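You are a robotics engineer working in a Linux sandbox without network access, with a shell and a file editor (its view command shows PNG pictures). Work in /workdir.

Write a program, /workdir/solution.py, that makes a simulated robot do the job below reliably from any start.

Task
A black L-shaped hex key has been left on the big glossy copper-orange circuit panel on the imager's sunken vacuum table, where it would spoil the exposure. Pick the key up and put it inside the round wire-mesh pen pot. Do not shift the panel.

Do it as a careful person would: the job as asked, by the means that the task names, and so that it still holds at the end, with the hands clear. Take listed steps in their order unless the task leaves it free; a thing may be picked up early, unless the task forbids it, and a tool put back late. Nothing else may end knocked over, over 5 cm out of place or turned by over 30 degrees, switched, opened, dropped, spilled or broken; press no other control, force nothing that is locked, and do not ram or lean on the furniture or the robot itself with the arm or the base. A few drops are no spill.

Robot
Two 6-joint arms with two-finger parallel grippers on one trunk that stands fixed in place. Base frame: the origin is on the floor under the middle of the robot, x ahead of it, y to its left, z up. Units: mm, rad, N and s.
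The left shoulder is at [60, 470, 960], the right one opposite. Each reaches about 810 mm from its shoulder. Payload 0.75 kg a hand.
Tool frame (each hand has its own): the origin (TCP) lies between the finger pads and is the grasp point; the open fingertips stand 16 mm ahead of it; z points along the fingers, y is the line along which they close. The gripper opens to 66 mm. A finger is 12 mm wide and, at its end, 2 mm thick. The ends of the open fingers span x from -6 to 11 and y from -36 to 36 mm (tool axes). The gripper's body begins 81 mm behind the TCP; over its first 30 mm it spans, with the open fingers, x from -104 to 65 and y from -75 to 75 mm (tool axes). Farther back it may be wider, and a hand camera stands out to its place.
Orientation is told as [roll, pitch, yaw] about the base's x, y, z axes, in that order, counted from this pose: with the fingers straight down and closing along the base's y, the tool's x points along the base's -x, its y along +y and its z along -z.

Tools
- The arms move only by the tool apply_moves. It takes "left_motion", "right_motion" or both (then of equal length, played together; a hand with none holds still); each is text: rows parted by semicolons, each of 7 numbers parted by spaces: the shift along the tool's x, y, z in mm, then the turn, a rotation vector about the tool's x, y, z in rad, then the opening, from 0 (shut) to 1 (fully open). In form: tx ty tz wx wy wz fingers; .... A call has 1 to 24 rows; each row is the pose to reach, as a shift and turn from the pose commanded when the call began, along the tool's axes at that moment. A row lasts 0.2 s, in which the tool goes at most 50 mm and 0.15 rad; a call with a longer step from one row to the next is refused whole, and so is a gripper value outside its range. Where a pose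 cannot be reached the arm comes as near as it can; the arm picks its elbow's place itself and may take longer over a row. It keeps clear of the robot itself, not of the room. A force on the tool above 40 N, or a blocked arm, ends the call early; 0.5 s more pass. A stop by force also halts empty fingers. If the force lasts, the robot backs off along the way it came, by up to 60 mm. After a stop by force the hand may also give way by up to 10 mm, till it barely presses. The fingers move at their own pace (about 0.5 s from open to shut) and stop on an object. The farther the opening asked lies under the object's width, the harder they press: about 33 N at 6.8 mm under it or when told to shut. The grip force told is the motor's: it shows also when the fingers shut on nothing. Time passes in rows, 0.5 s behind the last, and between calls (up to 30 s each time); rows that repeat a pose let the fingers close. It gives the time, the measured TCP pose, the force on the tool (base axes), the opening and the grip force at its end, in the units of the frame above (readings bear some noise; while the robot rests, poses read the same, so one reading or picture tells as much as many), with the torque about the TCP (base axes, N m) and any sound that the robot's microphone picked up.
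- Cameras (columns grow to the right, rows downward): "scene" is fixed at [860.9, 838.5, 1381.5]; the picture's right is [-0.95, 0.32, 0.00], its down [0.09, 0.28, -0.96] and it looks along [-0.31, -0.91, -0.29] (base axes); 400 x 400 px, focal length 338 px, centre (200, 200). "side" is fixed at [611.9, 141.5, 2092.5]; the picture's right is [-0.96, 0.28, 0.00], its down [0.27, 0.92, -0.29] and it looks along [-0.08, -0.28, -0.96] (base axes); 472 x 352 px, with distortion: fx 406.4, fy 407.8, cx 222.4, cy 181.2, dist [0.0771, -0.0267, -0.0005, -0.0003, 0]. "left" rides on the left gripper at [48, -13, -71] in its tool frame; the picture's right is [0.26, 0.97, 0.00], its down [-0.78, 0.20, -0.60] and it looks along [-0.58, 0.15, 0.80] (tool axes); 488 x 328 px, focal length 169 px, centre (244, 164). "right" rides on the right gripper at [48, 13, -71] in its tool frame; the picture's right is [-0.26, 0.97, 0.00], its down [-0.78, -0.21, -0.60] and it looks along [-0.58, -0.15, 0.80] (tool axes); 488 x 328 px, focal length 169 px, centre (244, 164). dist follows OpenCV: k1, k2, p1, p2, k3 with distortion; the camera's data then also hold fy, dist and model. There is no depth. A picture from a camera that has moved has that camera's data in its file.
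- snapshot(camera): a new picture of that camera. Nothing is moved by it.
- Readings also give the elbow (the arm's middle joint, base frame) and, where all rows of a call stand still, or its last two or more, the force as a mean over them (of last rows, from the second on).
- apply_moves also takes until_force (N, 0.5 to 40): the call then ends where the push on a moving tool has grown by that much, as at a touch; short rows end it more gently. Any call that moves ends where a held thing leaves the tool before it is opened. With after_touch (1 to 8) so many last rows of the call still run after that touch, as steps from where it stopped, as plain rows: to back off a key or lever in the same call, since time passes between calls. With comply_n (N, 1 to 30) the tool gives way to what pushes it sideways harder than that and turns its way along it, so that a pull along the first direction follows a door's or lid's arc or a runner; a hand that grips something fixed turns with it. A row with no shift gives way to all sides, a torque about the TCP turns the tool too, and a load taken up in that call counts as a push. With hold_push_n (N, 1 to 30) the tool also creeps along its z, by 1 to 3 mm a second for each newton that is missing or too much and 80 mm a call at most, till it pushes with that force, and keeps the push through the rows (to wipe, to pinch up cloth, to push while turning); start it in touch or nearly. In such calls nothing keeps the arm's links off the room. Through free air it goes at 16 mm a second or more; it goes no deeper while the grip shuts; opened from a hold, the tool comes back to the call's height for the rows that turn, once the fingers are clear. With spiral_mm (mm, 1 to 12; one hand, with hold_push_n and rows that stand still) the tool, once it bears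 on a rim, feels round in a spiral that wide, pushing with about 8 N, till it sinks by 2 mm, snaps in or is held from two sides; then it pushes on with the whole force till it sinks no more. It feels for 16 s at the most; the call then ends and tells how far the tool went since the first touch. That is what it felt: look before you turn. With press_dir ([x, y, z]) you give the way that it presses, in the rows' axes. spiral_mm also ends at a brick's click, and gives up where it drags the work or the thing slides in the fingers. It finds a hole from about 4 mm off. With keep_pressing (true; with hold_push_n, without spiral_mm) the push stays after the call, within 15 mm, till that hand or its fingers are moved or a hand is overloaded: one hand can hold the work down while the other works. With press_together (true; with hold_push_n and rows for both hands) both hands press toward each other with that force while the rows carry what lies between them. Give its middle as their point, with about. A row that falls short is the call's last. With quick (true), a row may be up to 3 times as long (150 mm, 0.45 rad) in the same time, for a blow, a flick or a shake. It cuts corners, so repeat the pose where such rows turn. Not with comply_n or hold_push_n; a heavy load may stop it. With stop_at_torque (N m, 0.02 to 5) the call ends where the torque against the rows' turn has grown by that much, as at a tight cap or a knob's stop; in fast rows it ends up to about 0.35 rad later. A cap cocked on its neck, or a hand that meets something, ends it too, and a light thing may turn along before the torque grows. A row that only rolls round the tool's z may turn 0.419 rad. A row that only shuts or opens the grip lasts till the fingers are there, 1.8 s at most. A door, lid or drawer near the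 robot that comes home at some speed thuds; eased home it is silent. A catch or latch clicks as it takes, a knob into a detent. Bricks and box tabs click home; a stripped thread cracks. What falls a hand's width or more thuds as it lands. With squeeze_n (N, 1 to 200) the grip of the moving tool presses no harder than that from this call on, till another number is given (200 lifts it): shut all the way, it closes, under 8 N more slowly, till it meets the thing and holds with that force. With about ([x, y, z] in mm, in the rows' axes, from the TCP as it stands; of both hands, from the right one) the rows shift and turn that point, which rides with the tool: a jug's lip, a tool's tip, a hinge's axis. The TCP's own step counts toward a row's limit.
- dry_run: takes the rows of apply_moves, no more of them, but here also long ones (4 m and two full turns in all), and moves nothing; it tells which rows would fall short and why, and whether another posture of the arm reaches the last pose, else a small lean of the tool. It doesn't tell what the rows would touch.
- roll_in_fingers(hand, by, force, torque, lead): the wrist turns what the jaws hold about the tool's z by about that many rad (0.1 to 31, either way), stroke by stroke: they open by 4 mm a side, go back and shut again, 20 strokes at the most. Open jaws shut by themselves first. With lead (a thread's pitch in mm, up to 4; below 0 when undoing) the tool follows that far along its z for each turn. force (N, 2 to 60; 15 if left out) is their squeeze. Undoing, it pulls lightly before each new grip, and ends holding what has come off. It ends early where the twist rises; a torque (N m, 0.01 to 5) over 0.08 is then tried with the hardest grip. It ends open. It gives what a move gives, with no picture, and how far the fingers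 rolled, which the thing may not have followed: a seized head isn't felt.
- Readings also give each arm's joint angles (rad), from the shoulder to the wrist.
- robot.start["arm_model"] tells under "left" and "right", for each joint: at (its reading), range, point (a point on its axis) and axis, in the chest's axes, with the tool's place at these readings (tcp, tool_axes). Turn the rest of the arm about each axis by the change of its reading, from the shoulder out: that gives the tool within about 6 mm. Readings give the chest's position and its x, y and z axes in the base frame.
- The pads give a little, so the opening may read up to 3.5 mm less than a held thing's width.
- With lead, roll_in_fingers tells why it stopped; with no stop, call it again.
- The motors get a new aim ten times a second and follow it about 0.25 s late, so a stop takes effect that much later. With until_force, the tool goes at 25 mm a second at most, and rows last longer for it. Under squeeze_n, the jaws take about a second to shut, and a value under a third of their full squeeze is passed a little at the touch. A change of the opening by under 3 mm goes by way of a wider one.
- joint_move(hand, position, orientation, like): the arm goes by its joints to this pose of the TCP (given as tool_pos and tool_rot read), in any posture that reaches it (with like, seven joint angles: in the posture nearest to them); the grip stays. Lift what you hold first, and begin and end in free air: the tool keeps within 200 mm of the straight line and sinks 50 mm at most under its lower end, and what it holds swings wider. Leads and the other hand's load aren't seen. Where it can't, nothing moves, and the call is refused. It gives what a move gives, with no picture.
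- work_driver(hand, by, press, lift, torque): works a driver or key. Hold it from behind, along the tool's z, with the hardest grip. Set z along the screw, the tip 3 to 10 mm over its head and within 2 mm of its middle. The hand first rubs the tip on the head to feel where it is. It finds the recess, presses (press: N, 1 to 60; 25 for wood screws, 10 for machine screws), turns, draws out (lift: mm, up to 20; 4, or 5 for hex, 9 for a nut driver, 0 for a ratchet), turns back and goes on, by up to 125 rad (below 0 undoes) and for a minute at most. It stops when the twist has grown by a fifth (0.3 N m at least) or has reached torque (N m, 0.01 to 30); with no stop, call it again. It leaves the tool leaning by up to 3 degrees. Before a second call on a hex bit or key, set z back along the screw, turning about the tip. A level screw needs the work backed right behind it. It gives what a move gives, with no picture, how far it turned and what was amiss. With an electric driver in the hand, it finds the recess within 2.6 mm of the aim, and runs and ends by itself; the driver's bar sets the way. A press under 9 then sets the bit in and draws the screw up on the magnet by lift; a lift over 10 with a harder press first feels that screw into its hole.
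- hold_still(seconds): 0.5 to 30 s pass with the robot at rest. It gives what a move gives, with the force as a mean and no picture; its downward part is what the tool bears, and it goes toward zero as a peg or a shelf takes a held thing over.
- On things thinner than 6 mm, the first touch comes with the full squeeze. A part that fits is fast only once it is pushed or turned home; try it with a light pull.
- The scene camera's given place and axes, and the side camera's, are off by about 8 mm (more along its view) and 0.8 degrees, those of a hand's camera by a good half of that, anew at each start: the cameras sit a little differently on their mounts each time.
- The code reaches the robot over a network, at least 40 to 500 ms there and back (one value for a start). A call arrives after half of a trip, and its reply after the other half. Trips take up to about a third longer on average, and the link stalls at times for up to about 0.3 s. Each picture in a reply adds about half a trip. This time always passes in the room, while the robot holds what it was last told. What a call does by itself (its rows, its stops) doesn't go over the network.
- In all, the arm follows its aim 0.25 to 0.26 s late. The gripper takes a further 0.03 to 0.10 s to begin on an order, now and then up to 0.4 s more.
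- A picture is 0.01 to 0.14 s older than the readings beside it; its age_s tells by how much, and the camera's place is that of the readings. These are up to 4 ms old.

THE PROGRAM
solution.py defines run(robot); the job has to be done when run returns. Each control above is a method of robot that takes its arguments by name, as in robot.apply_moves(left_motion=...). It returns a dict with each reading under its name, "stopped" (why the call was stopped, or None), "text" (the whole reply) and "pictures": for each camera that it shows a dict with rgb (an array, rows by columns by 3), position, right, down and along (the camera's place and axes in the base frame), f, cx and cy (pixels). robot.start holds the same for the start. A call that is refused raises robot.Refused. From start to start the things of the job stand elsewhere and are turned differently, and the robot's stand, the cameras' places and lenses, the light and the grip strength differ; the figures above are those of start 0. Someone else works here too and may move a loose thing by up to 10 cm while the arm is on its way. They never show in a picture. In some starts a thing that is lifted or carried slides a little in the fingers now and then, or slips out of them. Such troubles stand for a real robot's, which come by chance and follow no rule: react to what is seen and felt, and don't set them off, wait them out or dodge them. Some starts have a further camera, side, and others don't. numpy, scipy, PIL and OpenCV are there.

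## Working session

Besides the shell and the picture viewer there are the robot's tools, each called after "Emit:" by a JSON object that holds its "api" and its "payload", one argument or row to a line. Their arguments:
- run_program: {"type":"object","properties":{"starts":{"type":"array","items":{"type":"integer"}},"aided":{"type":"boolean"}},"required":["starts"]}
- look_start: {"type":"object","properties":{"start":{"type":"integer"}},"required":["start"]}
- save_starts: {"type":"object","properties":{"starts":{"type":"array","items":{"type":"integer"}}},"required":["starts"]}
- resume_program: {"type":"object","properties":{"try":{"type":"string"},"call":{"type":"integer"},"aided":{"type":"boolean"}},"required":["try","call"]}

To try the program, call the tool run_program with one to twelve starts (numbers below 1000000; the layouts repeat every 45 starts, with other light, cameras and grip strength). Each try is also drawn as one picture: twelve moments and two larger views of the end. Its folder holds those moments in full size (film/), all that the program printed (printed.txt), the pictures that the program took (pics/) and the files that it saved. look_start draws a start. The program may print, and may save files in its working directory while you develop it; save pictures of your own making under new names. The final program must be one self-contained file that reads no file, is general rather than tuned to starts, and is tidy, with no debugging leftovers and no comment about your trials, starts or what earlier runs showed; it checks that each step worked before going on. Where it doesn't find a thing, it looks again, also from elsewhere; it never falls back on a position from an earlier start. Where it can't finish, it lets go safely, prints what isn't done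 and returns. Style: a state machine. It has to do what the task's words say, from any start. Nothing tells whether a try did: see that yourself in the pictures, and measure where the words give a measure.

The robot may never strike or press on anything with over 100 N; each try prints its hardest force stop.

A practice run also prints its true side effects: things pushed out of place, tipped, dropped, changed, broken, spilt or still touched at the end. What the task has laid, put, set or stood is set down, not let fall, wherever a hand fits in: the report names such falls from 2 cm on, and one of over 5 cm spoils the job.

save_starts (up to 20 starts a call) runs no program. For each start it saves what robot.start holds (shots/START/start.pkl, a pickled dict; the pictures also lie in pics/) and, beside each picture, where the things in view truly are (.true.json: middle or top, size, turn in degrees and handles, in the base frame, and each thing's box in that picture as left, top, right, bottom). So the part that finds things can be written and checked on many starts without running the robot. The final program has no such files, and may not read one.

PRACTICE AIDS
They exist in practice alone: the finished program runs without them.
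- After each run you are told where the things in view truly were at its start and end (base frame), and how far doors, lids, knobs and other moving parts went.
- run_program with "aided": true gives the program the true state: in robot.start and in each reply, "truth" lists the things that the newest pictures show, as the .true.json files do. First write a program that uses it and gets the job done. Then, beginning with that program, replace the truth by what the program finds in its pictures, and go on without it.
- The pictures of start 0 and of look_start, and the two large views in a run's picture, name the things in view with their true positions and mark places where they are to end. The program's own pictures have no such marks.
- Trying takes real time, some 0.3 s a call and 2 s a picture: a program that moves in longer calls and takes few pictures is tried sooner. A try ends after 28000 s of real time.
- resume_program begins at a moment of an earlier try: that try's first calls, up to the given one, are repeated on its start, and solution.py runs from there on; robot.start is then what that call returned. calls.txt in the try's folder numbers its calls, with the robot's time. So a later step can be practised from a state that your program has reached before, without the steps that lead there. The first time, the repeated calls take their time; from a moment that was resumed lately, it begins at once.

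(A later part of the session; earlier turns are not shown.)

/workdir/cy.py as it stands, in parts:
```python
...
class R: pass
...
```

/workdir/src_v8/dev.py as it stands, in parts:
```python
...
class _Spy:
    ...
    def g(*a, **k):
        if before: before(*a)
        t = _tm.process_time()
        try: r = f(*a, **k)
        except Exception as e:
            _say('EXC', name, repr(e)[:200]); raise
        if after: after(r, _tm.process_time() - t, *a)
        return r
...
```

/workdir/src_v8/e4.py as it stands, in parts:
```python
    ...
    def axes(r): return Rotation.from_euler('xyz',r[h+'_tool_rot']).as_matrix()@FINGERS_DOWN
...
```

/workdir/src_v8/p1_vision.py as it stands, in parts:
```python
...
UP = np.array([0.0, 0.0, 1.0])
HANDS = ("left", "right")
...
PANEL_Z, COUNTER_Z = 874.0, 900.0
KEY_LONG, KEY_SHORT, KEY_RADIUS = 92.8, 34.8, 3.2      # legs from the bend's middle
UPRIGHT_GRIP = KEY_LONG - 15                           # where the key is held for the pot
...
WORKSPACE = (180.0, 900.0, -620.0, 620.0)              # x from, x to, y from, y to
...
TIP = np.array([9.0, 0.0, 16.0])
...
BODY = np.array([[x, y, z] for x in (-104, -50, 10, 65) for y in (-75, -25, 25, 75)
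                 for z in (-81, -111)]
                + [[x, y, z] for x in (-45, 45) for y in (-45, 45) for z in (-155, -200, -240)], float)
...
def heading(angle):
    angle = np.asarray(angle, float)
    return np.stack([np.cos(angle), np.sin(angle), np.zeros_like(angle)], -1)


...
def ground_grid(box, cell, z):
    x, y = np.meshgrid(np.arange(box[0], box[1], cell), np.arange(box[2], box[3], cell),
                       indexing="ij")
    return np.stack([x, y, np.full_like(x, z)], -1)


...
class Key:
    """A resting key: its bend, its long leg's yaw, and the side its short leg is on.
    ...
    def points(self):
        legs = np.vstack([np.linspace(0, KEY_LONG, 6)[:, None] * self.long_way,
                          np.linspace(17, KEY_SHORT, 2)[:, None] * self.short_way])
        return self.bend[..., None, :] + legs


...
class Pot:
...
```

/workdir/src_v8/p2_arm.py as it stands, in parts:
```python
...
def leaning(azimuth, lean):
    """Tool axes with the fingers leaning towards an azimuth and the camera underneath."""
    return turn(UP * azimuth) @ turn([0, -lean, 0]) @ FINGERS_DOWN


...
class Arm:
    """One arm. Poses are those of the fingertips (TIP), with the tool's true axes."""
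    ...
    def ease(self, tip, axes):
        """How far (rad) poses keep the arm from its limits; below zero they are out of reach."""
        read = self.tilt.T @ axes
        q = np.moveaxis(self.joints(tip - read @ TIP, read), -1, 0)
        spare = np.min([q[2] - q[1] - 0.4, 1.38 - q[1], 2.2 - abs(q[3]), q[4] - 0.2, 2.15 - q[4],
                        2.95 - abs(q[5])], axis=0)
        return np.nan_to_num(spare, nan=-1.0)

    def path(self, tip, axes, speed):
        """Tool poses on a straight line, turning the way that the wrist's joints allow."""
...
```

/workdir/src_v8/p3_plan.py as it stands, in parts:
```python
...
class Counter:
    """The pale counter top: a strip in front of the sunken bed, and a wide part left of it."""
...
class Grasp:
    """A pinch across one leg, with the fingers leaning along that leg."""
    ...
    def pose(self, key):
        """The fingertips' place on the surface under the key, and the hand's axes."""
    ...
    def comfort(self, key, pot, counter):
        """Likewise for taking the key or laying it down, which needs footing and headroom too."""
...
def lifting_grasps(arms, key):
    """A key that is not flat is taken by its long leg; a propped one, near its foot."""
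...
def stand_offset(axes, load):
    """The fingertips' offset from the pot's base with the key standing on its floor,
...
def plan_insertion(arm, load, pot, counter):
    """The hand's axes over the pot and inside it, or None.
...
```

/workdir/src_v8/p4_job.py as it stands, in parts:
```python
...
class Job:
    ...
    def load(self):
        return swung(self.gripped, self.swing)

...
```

```bash
cd /workdir && cat moved.py; cat src/dev.py; python3 - <<'E'
import pickle,numpy as np
s=pickle.load(open('/workdir/shots/0/start.pkl','rb'))
m=s['arm_model']['left']
for k in m: print(k, np.round(m[k],3).tolist())
E
```

```text
from lv import *
import glob
for p in sorted(x for pat in sys.argv[1:] for x in glob.glob('runs/%s/log.pkl'%pat)):
    run=p.split('/')[1]; L=load(run); last={}; st=''; t=0
    for n,a,r in L:
        t=r.get('t',t)
        if n=='note' and a[0]=='say' and a[1].startswith('STATE'): st=a[1][6:]
        for x in r.get('truth') or []:
            if x['name'] in('circuit panel','pen pot'):
                v=(x['centre'],x['yaw'])
                if x['name'] in last and last[x['name']]!=v: print(run,t,st,x['name'],last[x['name']],'->',v)
                last[x['name']]=v


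import pickle as _pk, time as _tm, traceback as _tb
_LOG = []
def _note(*a): _LOG.append(('note', a, {}))
def _say(*a): _note('say', ' '.join(str(np.round(x, 2)) if isinstance(x, (float, np.ndarray, np.floating)) else str(x) for x in a))
class _Spy:
    def __init__(s, robot):
        s._r = robot; s.start = robot.start; s.Refused = robot.Refused; _LOG.append(('start', {}, robot.start))
    def __getattr__(s, name):
        def call(**kw):
            r = getattr(s._r, name)(**kw); _LOG.append((name, kw, r)); return r
        return call
def _truth(name):
    for _, _, r in _LOG[::-1]:
        for x in r.get('truth') or []:
            if x['name'] == name: return x
def _wrap(owner, name, after, before=None):
    f = owner[name] if isinstance(owner, dict) else getattr(owner, name)
    static = not isinstance(owner, dict) and isinstance(owner.__dict__[name], staticmethod)
    def g(*a, **k):
        if before: before(*a)
        t = _tm.process_time()
        try: r = f(*a, **k)
        except Exception as e:
            _say('EXC', name, repr(e)[:200]); raise
        if after: after(r, _tm.process_time() - t, *a)
        return r
    g.__name__ = name
    if isinstance(owner, dict): owner[name] = g
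    else: setattr(owner, name, staticmethod(g) if static else g)
def _kd(k): return '%s %.0f %+d%s s%.2f' % (k.bend.round(), np.degrees(k.yaw) % 360, k.side, ' P%.0f' % np.degrees(k.pitch) if k.pitch else ' D' * bool(k.droop), k.score)
def _pd(p): return '%s s%.2f' % (p.base.round(), p.score)
def _kt():
    t = _truth('large hex key')
    return t and 'TRUE %s yaw %s tilt %s' % (t['centre'], t['yaw'], t['tilt'])
def _install():
    G = globals()
    for n in 'survey find_pot find_key choose_grasp approach pinch lay_down carry_to_pot sight_pot sight_load stand_in_pot check put_back recover'.split():
        _wrap(Job, n, None, lambda *a, n=n: _say('STATE', n))
    _wrap(Arm, 'look', lambda v, t, arm, yaw: _note('view', arm.name, v.position, v.axes, arm.tip, arm.width, arm.mount, arm.tilt, arm.axes, arm.holding))
    def sk(r, t, view, box, *a):
        _say('search_key %.1fs' % t, 'wide' if box[1] - box[0] > 400 else 'near', '|'.join(_kd(k) for k in r))
        if box[1] - box[0] < 400 and r: _note('key', r[0].bend, r[0].yaw, r[0].side, r[0].score)
    _wrap(G, 'search_key', sk)
    def sp(r, t, view, box, *a):
        _say('search_pot %.1fs' % t, 'wide' if box[1] - box[0] > 400 else 'near', '|'.join(_pd(k) for k in r))
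        if box[1] - box[0] < 400 and r: _note('pot', r[0].base, r[0].score)
    _wrap(G, 'search_pot', sp)
    def rk(k, t, job, *a): _say('refit', _kd(k), _kt()); _note('key', k.bend, k.yaw, k.side, k.score)
    _wrap(Job, 'refit_key', rk)
    def fp(p, t, view, guess, *a):
        _say('fit_pot', _pd(p), 'rim', p.score, _kt()); _note('pot', p.base, p.score)
    _wrap(G, 'fit_rim', fp)
    _wrap(G, 'swing_in_fingers', lambda r, t, *a: _say('swing', r, _kt()))
    _wrap(G, 'key_in_pot', lambda r, t, *a: _say('key_in_pot', r, _kt()))
    _wrap(G, 'plan_relay', lambda r, t, *a: _say('relay %.1fs' % t, r and _kd(r[1])))
    def pi(r, t, arm, load, pot, counter):
        _say('insertion %.1fs' % t, r and ('leans', [round(np.degrees(np.arccos(-m[2, 2]))) for m in r], 'room', round(stand_offset(r[1], load)[1], 1))); _note('load', load)
    _wrap(G, 'plan_insertion', pi)
    def cg(r, t, job):
        g = job.grasp; _say('grasp', g.arm.name, 'LS'[not g.on_long_leg] + '%d' % g.place, g.towards, round(np.degrees(g.lean)), g.skew, g.upright, 'comfort', g.comfort(job.key, job.pot, job.counter)); _note('corners', job.counter.corner, job.counter.bed_corner)
    _wrap(Job, 'choose_grasp', cg)
    _p = []
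    _wrap(Job, 'close_in', lambda r, t, arm, p: _say('lifted', arm.tip - _p[-1]), lambda arm, p: _p.append(arm.tip))
    _wrap(Job, 'touch_down', lambda r, t, arm, tip, d: _say('touched', arm.tip - tip, 'F', arm.reading[arm.name + '_contact_force']))
_run = run
def run(robot):
    np.set_printoptions(precision=1, suppress=True, linewidth=200)
    _install()
    try: _run(_Spy(robot))
    except Exception: _say('CRASH', _tb.format_exc()); raise
    finally: _pk.dump(_LOG, open('log.pkl', 'wb'))
at [1.039, 0.258, 0.0, 0.791, 0.001, 2.104, 1.038]
range [[-3.054, 3.054], [-1.815, 1.222], [0.0, 0.0], [0.035, 3.107], [-3.054, 3.054], [-1.833, 2.199], [-3.054, 3.054]]
point [[60.0, 470.0, -48.0], [60.0, 470.0, 0.0], [60.0, 470.0, 0.0], [128.0, 354.5, 274.9], [215.9, 205.1, 374.6], [259.9, 130.3, 424.4], [259.3, 131.3, 319.7]]
axis [[0.0, 0.0, -1.0], [0.862, 0.507, 0.0], [0.0, 0.0, 0.0], [0.862, 0.507, 0.0], [-0.44, 0.747, -0.498], [0.862, 0.507, -0.0], [0.006, -0.009, 1.0]]Traceback (most recent call last):
  File "<stdin>", line 4, in <module>
    return _wrapfunc(a, 'round', decimals=decimals, out=out)
    return _wrapit(obj, method, *args, **kwds)
    result = getattr(arr, method)(*args, **kwds)
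numpy._core._exceptions._UFuncOutputCastingError: Cannot cast ufunc 'multiply' output from dtype('float64') to dtype('bool') with casting rule 'same_kind'
```

```bash
cd /workdir && cat > mv3.py <<'E'
import sys,glob,numpy as np; from lv import load
N=0;seen=set()
for p in sorted(glob.glob('runs/*/log.pkl')):
  run=p.split('/')[1]
  try: L=load(run)
  except Exception: continue
  if not any(r.get('truth') for n,a,r in L): continue
  t=0; last={}; R={}; st=''; s=run.split('start')[1]; held=False
  for n,a,r in L:
    t=r.get('t',t); R.update(r)
    if n=='note' and a[0]=='say' and a[1].startswith('STATE'): st=a[1][6:]
    if min(R['left_width'],R['right_width'])<8: held=True
    for x in r.get('truth') or []:
        if x['name'] in('pen pot','large hex key'):
            c=np.array(x['centre'])
            if x['name'] in last and np.linalg.norm(c-last[x['name']][0])>24 and not (held and x['name'][0]=='l') and (s,x['name']) not in seen:
                seen.add((s,x['name']))
                d=[np.linalg.norm((c-[60,y,0])[:2]) for y in (470,-470)]; d0=[np.linalg.norm((last[x['name']][0]-[60,y,0])[:2]) for y in (470,-470)]
                print(run,'%.0f'%t,st,x['name'][-3:],last[x['name']][0][:2],'->',c[:2],'by %.0f'%np.linalg.norm(c-last[x['name']][0]),'yaw',last[x['name']][2],x['yaw'],'reach %.0f -> %.0f'%(min(d0),min(d)))
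            last[x['name']]=c,t,x['yaw']
  seen.add((s,''))
print(len([1 for s,n in seen if not n]),'starts')
E
OMP_NUM_THREADS=1 timeout 560 python3 mv3.py
```

```text
Traceback (most recent call last):
  File "/workdir/mv3.py", line 7, in <module>
    if not any(r.get('truth') for n,a,r in L): continue
           ~~~^^^^^^^^^^^^^^^^^^^^^^^^^^^^^^^
  File "/workdir/mv3.py", line 7, in <genexpr>
    if not any(r.get('truth') for n,a,r in L): continue
                                  ^^^^^
ValueError: not enough values to unpack (expected 3, got 2)
```

```bash
cd /workdir && cat cy.py; ls shots | wc -l; python3 - <<'E'
import pickle,numpy as np,json,glob
s=pickle.load(open('/workdir/shots/0/start.pkl','rb'))
m=s['arm_model']['left']; p=np.array(m['point']); print(np.linalg.norm(np.diff([*p[[1,3,5]],m['tcp']],axis=0),axis=1))
rows=[]
for d in sorted(glob.glob('/workdir/shots/*'),key=lambda d:int(d.split('/')[-1])):
    T={}
    for f in glob.glob(d+'/**/*.true.json',recursive=True):
        j=json.load(open(f))
        for x in (j if isinstance(j,list) else j.get('things',[])): T[x['name']]=x
    if 'pen pot' in T and 'large hex key' in T:
        k=T['large hex key'];q=T['pen pot']; kc=np.array(k.get('centre') or k.get('middle')); pc=np.array(q.get('centre') or q.get('middle'))
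        rows.append((int(d.split('/')[-1]),kc[0],kc[1],min(np.hypot(kc[0]-60,kc[1]-y) for y in(470,-470)),pc[0],pc[1],np.hypot(pc[0]-60,pc[1]-470)))
print(len(rows)); 
for r in rows[:45]: print(*np.round(r).astype(int),end=' | ')
E
```

```text
import sys,glob,pickle; from lv import load
exec(''.join(open('src/%s.py'%n).read() for n in('p1_vision','p2_arm','p3_plan','p4_job')))
np.set_printoptions(precision=1,suppress=True,linewidth=200)
class R: pass
def cases(pats):
  for p in sorted(x for pat in pats for x in glob.glob('runs/%s/log.pkl'%pat)):
    run=p.split('/')[1]; L=load(run); r0=R(); r0.start=L[0][2]; arm=Arm(r0,'left'); pot=None; done=False; keys=[]
    for n,a,r in L:
        if n=='apply_moves': last=r
        if n!='note': continue
        if a[0]=='view' and a[1]=='left': arm.tilt,arm.mount=a[7],a[6]
        if a[0]=='pot' and (pot is None or a[2]>pot.score): pot=Pot(a[1],a[2])
        if a[0]=='key': key=Key(a[1],a[2],a[3])
        if a[0]=='say' and a[1].startswith('relay') and not keys: keys.append(key)
        if a[0] in('counter','corners'): c=Counter.__new__(Counter); c.ground=ground_grid(WORKSPACE,5.,COUNTER_Z); c.corner,c.bed_corner=a[1:] if a[0]=='corners' else pickle.load(open('corners.pkl','rb'))[run]
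        if a[0]=='load' and not done:
            done=True; arm.reading=last; arm.aim_tcp,arm.aim_axes=arm.read_pose(); arm.aim_tcp=arm.aim_tcp+UP*10
            out=(run,arm,a[1],pot,c,key,keys[0],Arm(r0,'right')); break
    if done: yield out
def draw(c,pot,paths,title):
    im=np.dstack([np.where(c.margin(c.ground)>0,200,60)]*3).astype(np.uint8); im=cv2.resize(im,None,fx=2.5,fy=2.5,interpolation=0)
    px=lambda p:(int((p[1]-WORKSPACE[2])/2),int((p[0]-WORKSPACE[0])/2))
    cv2.circle(im,px(pot.base),19,(0,120,0),2)
    for pts in paths:
        h=np.clip((pts[:,2].mean()-900)/160,0,1); col=(int(255*(1-h)),0,int(255*h))
        cv2.line(im,px(pts[0]),px(pts[5]),col,1); cv2.line(im,px(pts[0]),px(pts[7]),col,1)
    im=im[:280,130:600].copy(); cv2.putText(im,title,(5,270),0,0.5,(0,200,255)); return im
def sheet(ims,cols=4):
    while len(ims)%cols: ims.append(ims[0]*0)
    cv2.imwrite('v/a.png',np.vstack([np.hstack(ims[i:i+cols]) for i in range(0,len(ims),cols)]))
def route(arm,g,key,pot,c):
    tip,axes=g.pose(key); load_=(g.gripped(key).points()-tip)@axes
    arm.aim_axes=arm.tilt.T@axes; arm.aim_tcp=np.r_[tip[:2],CARRY_Z+10]-arm.aim_axes@TIP
    ins=plan_insertion(arm,load_,pot,c)
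    if ins is None: return None
    above,inside=ins; S=sighting_place(arm,above,load_,pot)
    w1=[]; W=w2=carrying_way(arm,load_,S,above,pot,c)
    step=max(np.linalg.norm(a[0]-b[0]) for a,b in zip(W[:-1],W[1:])); ease=min(arm.ease(t+m@TIP,arm.tilt@m) for t,m in W)
    return load_,w1,w2,step,ease
if __name__=='__main__':
    import time; ims=[]
    for run,arm,load_,pot,c,key,k0,right in cases(sys.argv[1:]):
        t0=time.time(); k0.level=PANEL_Z; g0,laid=plan_relay(lifting_grasps([arm,right]),k0,arm,pot,c); t1=time.time()
        g=upright_grasps(arm)[0]; load_,w1,w2,step,ease=route(arm,g,laid,pot,c)
        print(run[9:],'%.2f %.0f'%(ease,step),' '.join('%.0f'%((t+m@TIP+load_@(arm.tilt@m).T)[:,2].mean()-900) for t,m in w2[::3]),'| gap',min(pot.gap(t+m@TIP+np.vstack([HAND,load_])@(arm.tilt@m).T) for t,m in w2).round())
        ims.append(draw(c,pot,[k0.points(),laid.points()]+[t+m@TIP+load_@(arm.tilt@m).T for t,m in (w1+w2)[::2]],run[9:]+' %d+%d st%.0f e%.2f c%.2f,%.2f %.1f,%.1fs'%(len(w1),len(w2),step,ease,g0.comfort(k0,pot,c),g.comfort(laid,pot,c),t1-t0,time.time()-t1)))
    sheet(ims[:20])
30
[305.83371299 300.02249916 199.71206774]
30
0 650 -130 681 495 189 518 | 1 582 -130 623 440 212 459 | 2 645 -130 677 444 126 516 | 3 662 -130 691 494 104 568 | 4 597 -162 619 572 190 584 | 5 551 -130 597 508 82 593 | 6 547 -199 557 472 134 532 | 7 647 -118 684 631 131 664 | 8 610 -80 674 548 138 590 | 9 597 -179 611 520 214 526 | 10 647 -180 655 629 181 638 | 11 497 -214 506 340 215 379 | 12 597 -125 638 475 125 540 | 13 603 -130 641 575 139 612 | 14 597 -196 603 447 128 516 | 15 603 -130 641 552 178 572 | 16 680 -130 707 575 175 594 | 17 647 -147 670 478 312 447 | 18 597 -193 604 415 89 521 | 19 675 -130 703 412 160 469 | 20 601 -80 667 602 217 598 | 21 645 -80 703 450 327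 415 | 22 547 -153 581 348 147 433 | 23 685 -130 711 506 82 591 | 24 619 -130 654 380 71 511 | 25 602 -130 640 444 184 479 | 26 497 5 638 479 403 424 | 27 597 -115 644 526 295 498 | 28 547 -124 597 387 264 386 | 29 622 -80 684 441 152 496 | 
```

```bash
cd /workdir && sed -i 's/  if not any(r.get/  if len(L[0])!=3 or not any(r.get/' mv3.py && OMP_NUM_THREADS=1 timeout 560 python3 mv3.py
```

```text
004_start11 24  key [ 497. -214.] -> [ 520. -198.] by 28 yaw -90.0 -98.0 reach 506 -> 534
006_start1 31 approach key [ 582. -130.] -> [638. -94.] by 67 yaw -90.0 -100.0 reach 623 -> 690
006_start6 32 pinch key [ 547. -199.] -> [ 527. -184.] by 25 yaw -90.0 -90.0 reach 557 -> 548
009_start0 66 approach key [ 650. -130.] -> [ 578. -127.] by 72 yaw -90.0 -82.0 reach 681 -> 621
010_start9 62 approach key [ 597. -179.] -> [ 670. -176.] by 73 yaw -90.0 -120.0 reach 611 -> 677
012_start10 71 approach key [ 647. -180.] -> [ 588. -159.] by 63 yaw -90.0 -83.0 reach 655 -> 613
012_start17 69 approach key [ 647. -147.] -> [ 644. -196.] by 49 yaw -90.0 -89.0 reach 670 -> 645
013_start22 73 approach key [ 547. -153.] -> [ 572. -139.] by 29 yaw -90.0 -94.0 reach 581 -> 610
013_start23 80 approach key [ 685. -130.] -> [ 639. -167.] by 59 yaw -90.0 -89.0 reach 711 -> 653
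013_start26 57 approach key [497.   5.] -> [503. -63.] by 68 yaw -90.0 -87.0 reach 638 -> 602
013_start28 58 approach key [ 547. -124.] -> [ 476. -104.] by 74 yaw -90.0 -67.0 reach 597 -> 554
025_start49 63 approach key [ 597. -162.] -> [ 543. -144.] by 57 yaw -90.0 -107.0 reach 619 -> 583
025_start52 67 approach key [ 647. -118.] -> [ 583. -117.] by 64 yaw -90.0 -80.0 reach 684 -> 631
025_start60 60 approach key [ 603. -130.] -> [ 544. -140.] by 60 yaw -91.0 -86.0 reach 641 -> 586
027_start58 69 approach key [ 603. -130.] -> [ 611. -178.] by 49 yaw -91.0 -91.0 reach 641 -> 624
027_start59 69 pinch key [ 597. -196.] -> [ 625. -188.] by 29 yaw -90.0 -90.0 reach 603 -> 631
027_start64 63 approach key [ 675. -130.] -> [ 601. -159.] by 79 yaw -90.0 -63.0 reach 703 -> 624
027_start66 51 approach key [645. -80.] -> [ 589. -103.] by 61 yaw -90.0 -82.0 reach 703 -> 644
027_start67 64 find_key pot [364. 155.] -> [436. 189.] by 80 yaw 24.0 23.0 reach 438 -> 469
027_start69 60 approach key [ 619. -130.] -> [ 608. -170.] by 41 yaw -90.0 -86.0 reach 654 -> 625
027_start74 70 approach key [622. -80.] -> [569. -46.] by 63 yaw -90.0 -90.0 reach 684 -> 662
028_start93 82 approach key [ 662. -130.] -> [ 637. -132.] by 25 yaw -90.0 -91.0 reach 691 -> 669
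029_start101 53 approach key [ 497. -214.] -> [ 491. -279.] by 65 yaw -90.0 -82.0 reach 506 -> 471
029_start112 85 approach key [ 551. -158.] -> [ 594. -203.] by 62 yaw -90.0 -88.0 reach 582 -> 597
029_start114 121 approach key [ 619. -130.] -> [ 595. -133.] by 24 yaw -90.0 -91.0 reach 654 -> 632
030_start140 76 approach key [ 551. -130.] -> [ 575. -136.] by 25 yaw -90.0 -90.0 reach 597 -> 614
034_start31 59 pinch key [ 598. -130.] -> [ 576. -151.] by 30 yaw -90.0 -89.0 reach 636 -> 607
034_start34 67 pinch key [ 540. -202.] -> [ 519. -265.] by 66 yaw -88.0 -82.0 reach 550 -> 503
035_start120457 66 approach key [ 604. -130.] -> [ 650. -113.] by 49 yaw -90.0 -100.0 reach 642 -> 690
035_start233901 66 approach key [574. -30.] -> [500. -17.] by 75 yaw -90.0 -85.0 reach 677 -> 632
035_start407713 64 approach key [ 603. -130.] -> [ 652. -117.] by 51 yaw -91.0 -96.0 reach 641 -> 689
035_start455590 58 approach key [ 647. -180.] -> [ 590. -213.] by 66 yaw -90.0 -90.0 reach 655 -> 589
035_start529368 70 approach key [ 541. -144.] -> [ 464. -130.] by 78 yaw -90.0 -74.0 reach 581 -> 528
035_start702219 56 approach key [553.  20.] -> [519. -22.] by 54 yaw -90.0 -87.0 reach 667 -> 641
036_start46 64 approach key [ 582. -130.] -> [ 483. -112.] by 101 yaw -90.0 -79.0 reach 623 -> 554
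037_start67 73 approach key [ 547. -153.] -> [ 457. -130.] by 93 yaw -90.0 -70.0 reach 581 -> 523
037_start80 66 approach key [ 502. -130.] -> [ 451. -113.] by 54 yaw -90.0 -84.0 reach 558 -> 529
037_start86 54 pinch key [ 601. -129.] -> [522. -96.] by 86 yaw -90.0 -86.0 reach 640 -> 594
037_start99 61 pinch key [ 609. -184.] -> [ 654. -205.] by 50 yaw -89.0 -105.0 reach 619 -> 650
038_start145023 68 approach key [ 547. -145.] -> [ 597. -144.] by 50 yaw -90.0 -87.0 reach 585 -> 628
038_start430162 28 find_pot pot [631. 131.] -> [730. 139.] by 99 yaw 138.0 156.0 reach 664 -> 747
038_start584379 71 approach key [ 597. -179.] -> [ 564. -221.] by 53 yaw -90.0 -84.0 reach 611 -> 562
038_start647931 55 approach key [645. -80.] -> [693. -55.] by 54 yaw -90.0 -73.0 reach 703 -> 757
110 starts
```

```bash
cd /workdir && cat > far.py <<'E'
from cy import *
import time,os
def layouts():
    if os.path.exists('lay.pkl'): return pickle.load(open('lay.pkl','rb'))
    out={}
    for p in sorted(glob.glob('runs/0[23]*/log.pkl'))+sorted(glob.glob('runs/01[23]*/log.pkl')):
        run=p.split('/')[1]; s=int(run.split('start')[1])%45
        if s in out: continue
        L=load(run); T={}; cn=None
        for n,a,r in L:
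            for x in r.get('truth') or []: T.setdefault(x['name'],x)
            if n=='note' and a[0]=='corners' and cn is None: cn=a[1:]
        if cn is not None and len(T)>=3: out[s]=(np.array(T['large hex key']['centre']),np.array(T['pen pot']['centre']),np.array(T['circuit panel']['centre']),cn)
    pickle.dump(out,open('lay.pkl','wb')); return out
r0=R(); r0.start=pickle.load(open('shots/0/start.pkl','rb')); arms=[Arm(r0,n) for n in HANDS]
def counter(cn):
    c=Counter.__new__(Counter); c.ground=ground_grid(WORKSPACE,5.,COUNTER_Z); c.corner,c.bed_corner=cn; return c
def keyat(m,yaw):
    k=Key(np.zeros(3),yaw,-1,PANEL_Z); k.bend=m-k.long_way*45-k.short_way*16; k.bend[2]=PANEL_Z+KEY_RADIUS; return k
if __name__=='__main__':
    LY=layouts(); rng=np.random.default_rng(int(sys.argv[1])); rows=[]; t0=time.time()
    for rep in range(int(sys.argv[2])):
      for s,(k,p,pan,cn) in LY.items():
        c=counter(cn); pot=Pot(np.r_[p[:2],900.])
        while True:
            m=k+heading(rng.uniform(0,6.28))*rng.uniform(45,100)
            if m[0]>pan[0]-230 and m[1]<pan[1]+255: break
        kk=keyat(m,np.pi/2+rng.uniform(-.5,.5)); d=min(np.hypot(*(m-a.shoulder)[:2]) for a in arms)
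        b=max(g.comfort(kk,pot,c) for g in lifting_grasps(arms,kk)) if d>640 else 1.
        rows.append((s,d,b))
    rows=np.array(rows); print(len(LY),len(rows),'%.0fs'%(time.time()-t0))
    for lo in range(640,820,10):
        q=rows[(rows[:,1]>=lo)&(rows[:,1]<lo+10)]
        if len(q): print(lo,'n',len(q),'fail',(q[:,2]<=0).sum(),'weak',(q[:,2]<=0.2).sum(),'median %.2f'%np.median(q[:,2]))
    print('fail',(rows[:,2]<=0).mean())
E
export OMP_NUM_THREADS=1; timeout 560 python3 far.py 0 12; python3 - <<'E'
import pickle,numpy as np
for s,(k,p,pan,cn) in sorted(pickle.load(open('/workdir/lay.pkl','rb')).items()): print(s,k[:2],p[:2],pan[:2],cn[0],cn[1])
E
```

```text
41 492 92s
640 n 19 fail 0 weak 0 median 1.00
650 n 19 fail 0 weak 0 median 1.00
660 n 39 fail 0 weak 0 median 1.00
670 n 27 fail 0 weak 0 median 1.00
680 n 24 fail 0 weak 0 median 1.00
690 n 21 fail 0 weak 0 median 1.00
700 n 13 fail 0 weak 0 median 0.99
710 n 22 fail 0 weak 0 median 0.98
720 n 13 fail 0 weak 0 median 0.85
730 n 16 fail 0 weak 0 median 0.75
740 n 6 fail 2 weak 3 median 0.37
750 n 6 fail 4 weak 5 median -0.20
760 n 7 fail 5 weak 5 median -0.24
770 n 3 fail 3 weak 3 median -1.00
780 n 2 fail 2 weak 2 median -0.61
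790 n 2 fail 2 weak 2 median -1.00
800 n 1 fail 1 weak 1 median -1.00
fail 0.03861788617886179
0 [ 650. -130.] [495. 189.] [ 794. -260.] [352.5 447.5] [462.5  47.5]
1 [ 582. -130.] [440. 212.] [ 726. -260.] [252.5 447.5] [367.5  47.5]
2 [ 645. -130.] [444. 126.] [ 789. -260.] [352.5 452.5] [467.5  47.5]
3 [ 662. -130.] [494. 104.] [ 806. -260.] [352.5 447.5] [462.5  52.5]
4 [ 597. -162.] [572. 190.] [ 741. -292.] [352.5 497.5] [467.5  92.5]
5 [ 551. -130.] [508.  82.] [ 695. -260.] [297.5 452.5] [412.5  47.5]
6 [ 547. -199.] [472. 134.] [ 691. -329.] [302.5 447.5] [412.5  47.5]
7 [ 647. -118.] [631. 131.] [ 791. -248.] [402.5 497.5] [517.5  97.5]
8 [610. -80.] [548. 138.] [ 754. -210.] [302.5 502.5] [417.5 107.5]
9 [ 597. -179.] [520. 214.] [ 741. -309.] [347.5 447.5] [467.5  47.5]
10 [ 647. -180.] [629. 181.] [ 791. -310.] [402.5 452.5] [517.5  52.5]
11 [ 497. -214.] [340. 215.] [ 641. -344.] [247.5 457.5] [362.5  57.5]
12 [ 597. -125.] [475. 125.] [ 741. -255.] [347.5 502.5] [462.5 102.5]
13 [ 603. -130.] [575. 139.] [ 745. -260.] [347.5 447.5] [462.5  47.5]
14 [ 597. -196.] [447. 128.] [ 741. -326.] [352.5 442.5] [462.5  42.5]
15 [ 603. -130.] [552. 178.] [ 745. -260.] [357.5 452.5] [467.5  52.5]
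16 [ 680. -130.] [575. 175.] [ 824. -260.] [347.5 447.5] [457.5  47.5]
17 [ 647. -147.] [478. 312.] [ 791. -277.] [402.5 502.5] [517.5 102.5]
18 [ 597. -193.] [415.  89.] [ 741. -323.] [352.5 447.5] [467.5  47.5]
19 [ 675. -130.] [412. 160.] [ 819. -260.] [347.5 442.5] [462.5  42.5]
20 [601. -80.] [602. 217.] [ 745. -210.] [352.5 497.5] [467.5  92.5]
21 [645. -80.] [450. 327.] [ 789. -210.] [352.5 492.5] [467.5  92.5]
22 [ 547. -153.] [348. 147.] [ 691. -283.] [302.5 497.5] [417.5 102.5]
23 [ 685. -130.] [506.  82.] [ 829. -260.] [352.5 442.5] [467.5  37.5]
24 [ 619. -130.] [380.  71.] [ 763. -260.] [302.5 447.5] [412.5  47.5]
25 [ 602. -130.] [444. 184.] [ 746. -260.] [352.5 442.5] [462.5  42.5]
26 [497.   5.] [479. 403.] [ 641. -125.] [252.5 617.5] [367.5 247.5]
27 [ 597. -115.] [526. 295.] [ 741. -245.] [352.5 492.5] [462.5  87.5]
28 [ 547. -124.] [387. 264.] [ 691. -254.] [302.5 492.5] [417.5  92.5]
29 [622. -80.] [441. 152.] [ 766. -210.] [302.5 497.5] [412.5  97.5]
31 [ 598. -130.] [427. 145.] [ 742. -260.] [302.5 447.5] [412.5  47.5]
32 [ 596. -130.] [426. 150.] [ 740. -260.] [352.5 442.5] [462.5  42.5]
33 [ 547. -145.] [437. 137.] [ 691. -275.] [302.5 492.5] [412.5  92.5]
34 [ 547. -180.] [547.  95.] [ 691. -310.] [302.5 447.5] [417.5  47.5]
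35 [ 502. -130.] [413. 180.] [ 646. -260.] [252.5 447.5] [367.5  52.5]
36 [574. -30.] [485. 312.] [ 718. -160.] [247.5 547.5] [362.5 147.5]
37 [ 604. -130.] [411. 208.] [ 747. -260.] [352.5 442.5] [467.5  42.5]
38 [ 497. -178.] [384. 222.] [ 641. -308.] [252.5 447.5] [367.5  47.5]
39 [553.  20.] [485. 329.] [ 697. -110.] [302.5 597.5] [417.5 197.5]
40 [ 607. -130.] [329. 212.] [ 751. -260.] [307.5 452.5] [422.5  47.5]
41 [ 604. -130.] [440. 264.] [ 747. -260.] [347.5 447.5] [462.5  47.5]
```

```bash
cd /workdir && cat > far2.py <<'E'
from far import *
LY=layouts(); k,p,pan,cn=LY[7]; c=counter(cn); arm=arms[0]
key=Key(np.array([455,-82,903.2]),np.pi/2,-1)
for lean in (45,39,33,27,21):
    g=Grasp(arm,True,UPRIGHT_GRIP,-1,np.radians(lean),0,True); tip,axes=g.pose(key); load_=(key.points()-tip)@axes
    arm.aim_axes=axes; arm.aim_tcp=tip+UP*40-axes@TIP
    x,_,z=load_[0]-load_[5]; l0=np.arctan2(-x,z)
    print('lean',lean,'comfort %.2f'%g.comfort(key,Pot(np.array([730,139,900.])),c),'rooms',[(round(np.degrees(l0)+d),round(stand_offset(leaning(0,-l0-np.radians(d)),load_)[1],1),round(stand_offset(leaning(0,-l0-np.radians(d)),load_)[0][0]),round(stand_offset(leaning(0,-l0-np.radians(d)),load_)[0][2])) for d in (-25,-17,-9,-1,7,11)])
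    for d in range(660,790,15):
        pot=Pot(np.r_[(arm.shoulder+heading(-0.46)*d)[:2],900.]); r=plan_insertion(arm,load_,pot,c)
        if r is None: print('  ',d,None); break
        off,room=stand_offset(r[1],load_); t=pot.base+off
        print('  ',d,[round(np.degrees(np.arccos(-m[2,2]))) for m in r],'room %.1f ease %.2f'%(room,arm.ease(t,r[1])),'body %.0f'%((t+(BODY-TIP)@r[1].T)[:,2].min()-900))
E
OMP_NUM_THREADS=1 timeout 560 python3 far2.py
```

```text
lean 45 comfort 1.00 rooms [(20, 4.6, -22, 75), (28, 6.7, -25, 80), (36, 5.9, -23, 83), (44, 1.3, -20, 84), (52, -6.3, -19, 84), (56, -12.7, -21, 83)]
   660 [53, 44] room 9.0 ease 0.33 body 71
   675 [57, 48] room 5.9 ease 0.36 body 60
   690 [61, 52] room 1.9 ease 0.33 body 50
   705 [61, 52] room 1.9 ease 0.25 body 50
   720 [65, 56] room -6.3 ease 0.15 body 39
   735 None
lean 39 comfort 1.00 rooms [(26, 5.0, -25, 76), (34, 5.8, -27, 80), (42, 3.6, -26, 83), (50, -1.6, -23, 85), (58, -12.6, -25, 84), (62, -19.5, -29, 84)]
   660 [55, 46] room 10.1 ease 0.37 body 66
   675 [59, 50] room 6.7 ease 0.37 body 56
   690 [59, 50] room 6.7 ease 0.28 body 56
   705 [63, 54] room 1.9 ease 0.25 body 46
   720 [63, 55] room -1.5 ease 0.13 body 41
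   735 None
lean 33 comfort 0.89 rooms [(32, 4.2, -27, 77), (40, 4.8, -28, 81), (48, 2.2, -28, 84), (56, -6.1, -27, 85), (64, -17.7, -32, 85), (68, -19.9, -30, 84)]
   660 [57, 48] room 9.0 ease 0.40 body 60
   675 [61, 52] room 5.9 ease 0.39 body 51
   690 [61, 52] room 5.9 ease 0.32 body 51
   705 [65, 56] room 2.6 ease 0.25 body 41
   720 [69, 69] room -13.9 ease 0.28 body 7
   735 [69, 69] room -14.0 ease 0.11 body 7
   750 None
lean 27 comfort 0.41 rooms [(38, 3.3, -28, 77), (46, 2.6, -31, 82), (54, -1.7, -31, 85), (62, -12.4, -36, 86), (70, -18.0, -33, 86), (74, -20.0, -30, 85)]
   660 [64, 47] room 8.2 ease 0.36 body 58
   675 [59, 50] room 6.0 ease 0.30 body 55
   690 [63, 54] room 4.1 ease 0.34 body 46
   705 [63, 55] room 3.2 ease 0.25 body 41
   720 [70, 70] room -11.8 ease 0.27 body 4
   735 [75, 75] room -15.7 ease 0.23 body -9
   750 None
lean 21 comfort -0.33 rooms [(44, 1.4, -31, 78), (52, 0.2, -34, 83), (60, -6.0, -36, 86), (68, -14.2, -38, 87), (76, -18.1, -32, 87), (80, -19.9, -29, 86)]
   660 [61, 52] room 4.0 ease 0.43 body 49
   675 [61, 52] room 4.0 ease 0.35 body 49
   690 [65, 56] room 1.0 ease 0.30 body 41
   705 [65, 57] room -0.0 ease 0.28 body 36
   720 [72, 72] room -9.7 ease 0.27 body 1
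   735 [77, 77] room -13.6 ease 0.24 body -11
   750 None
```

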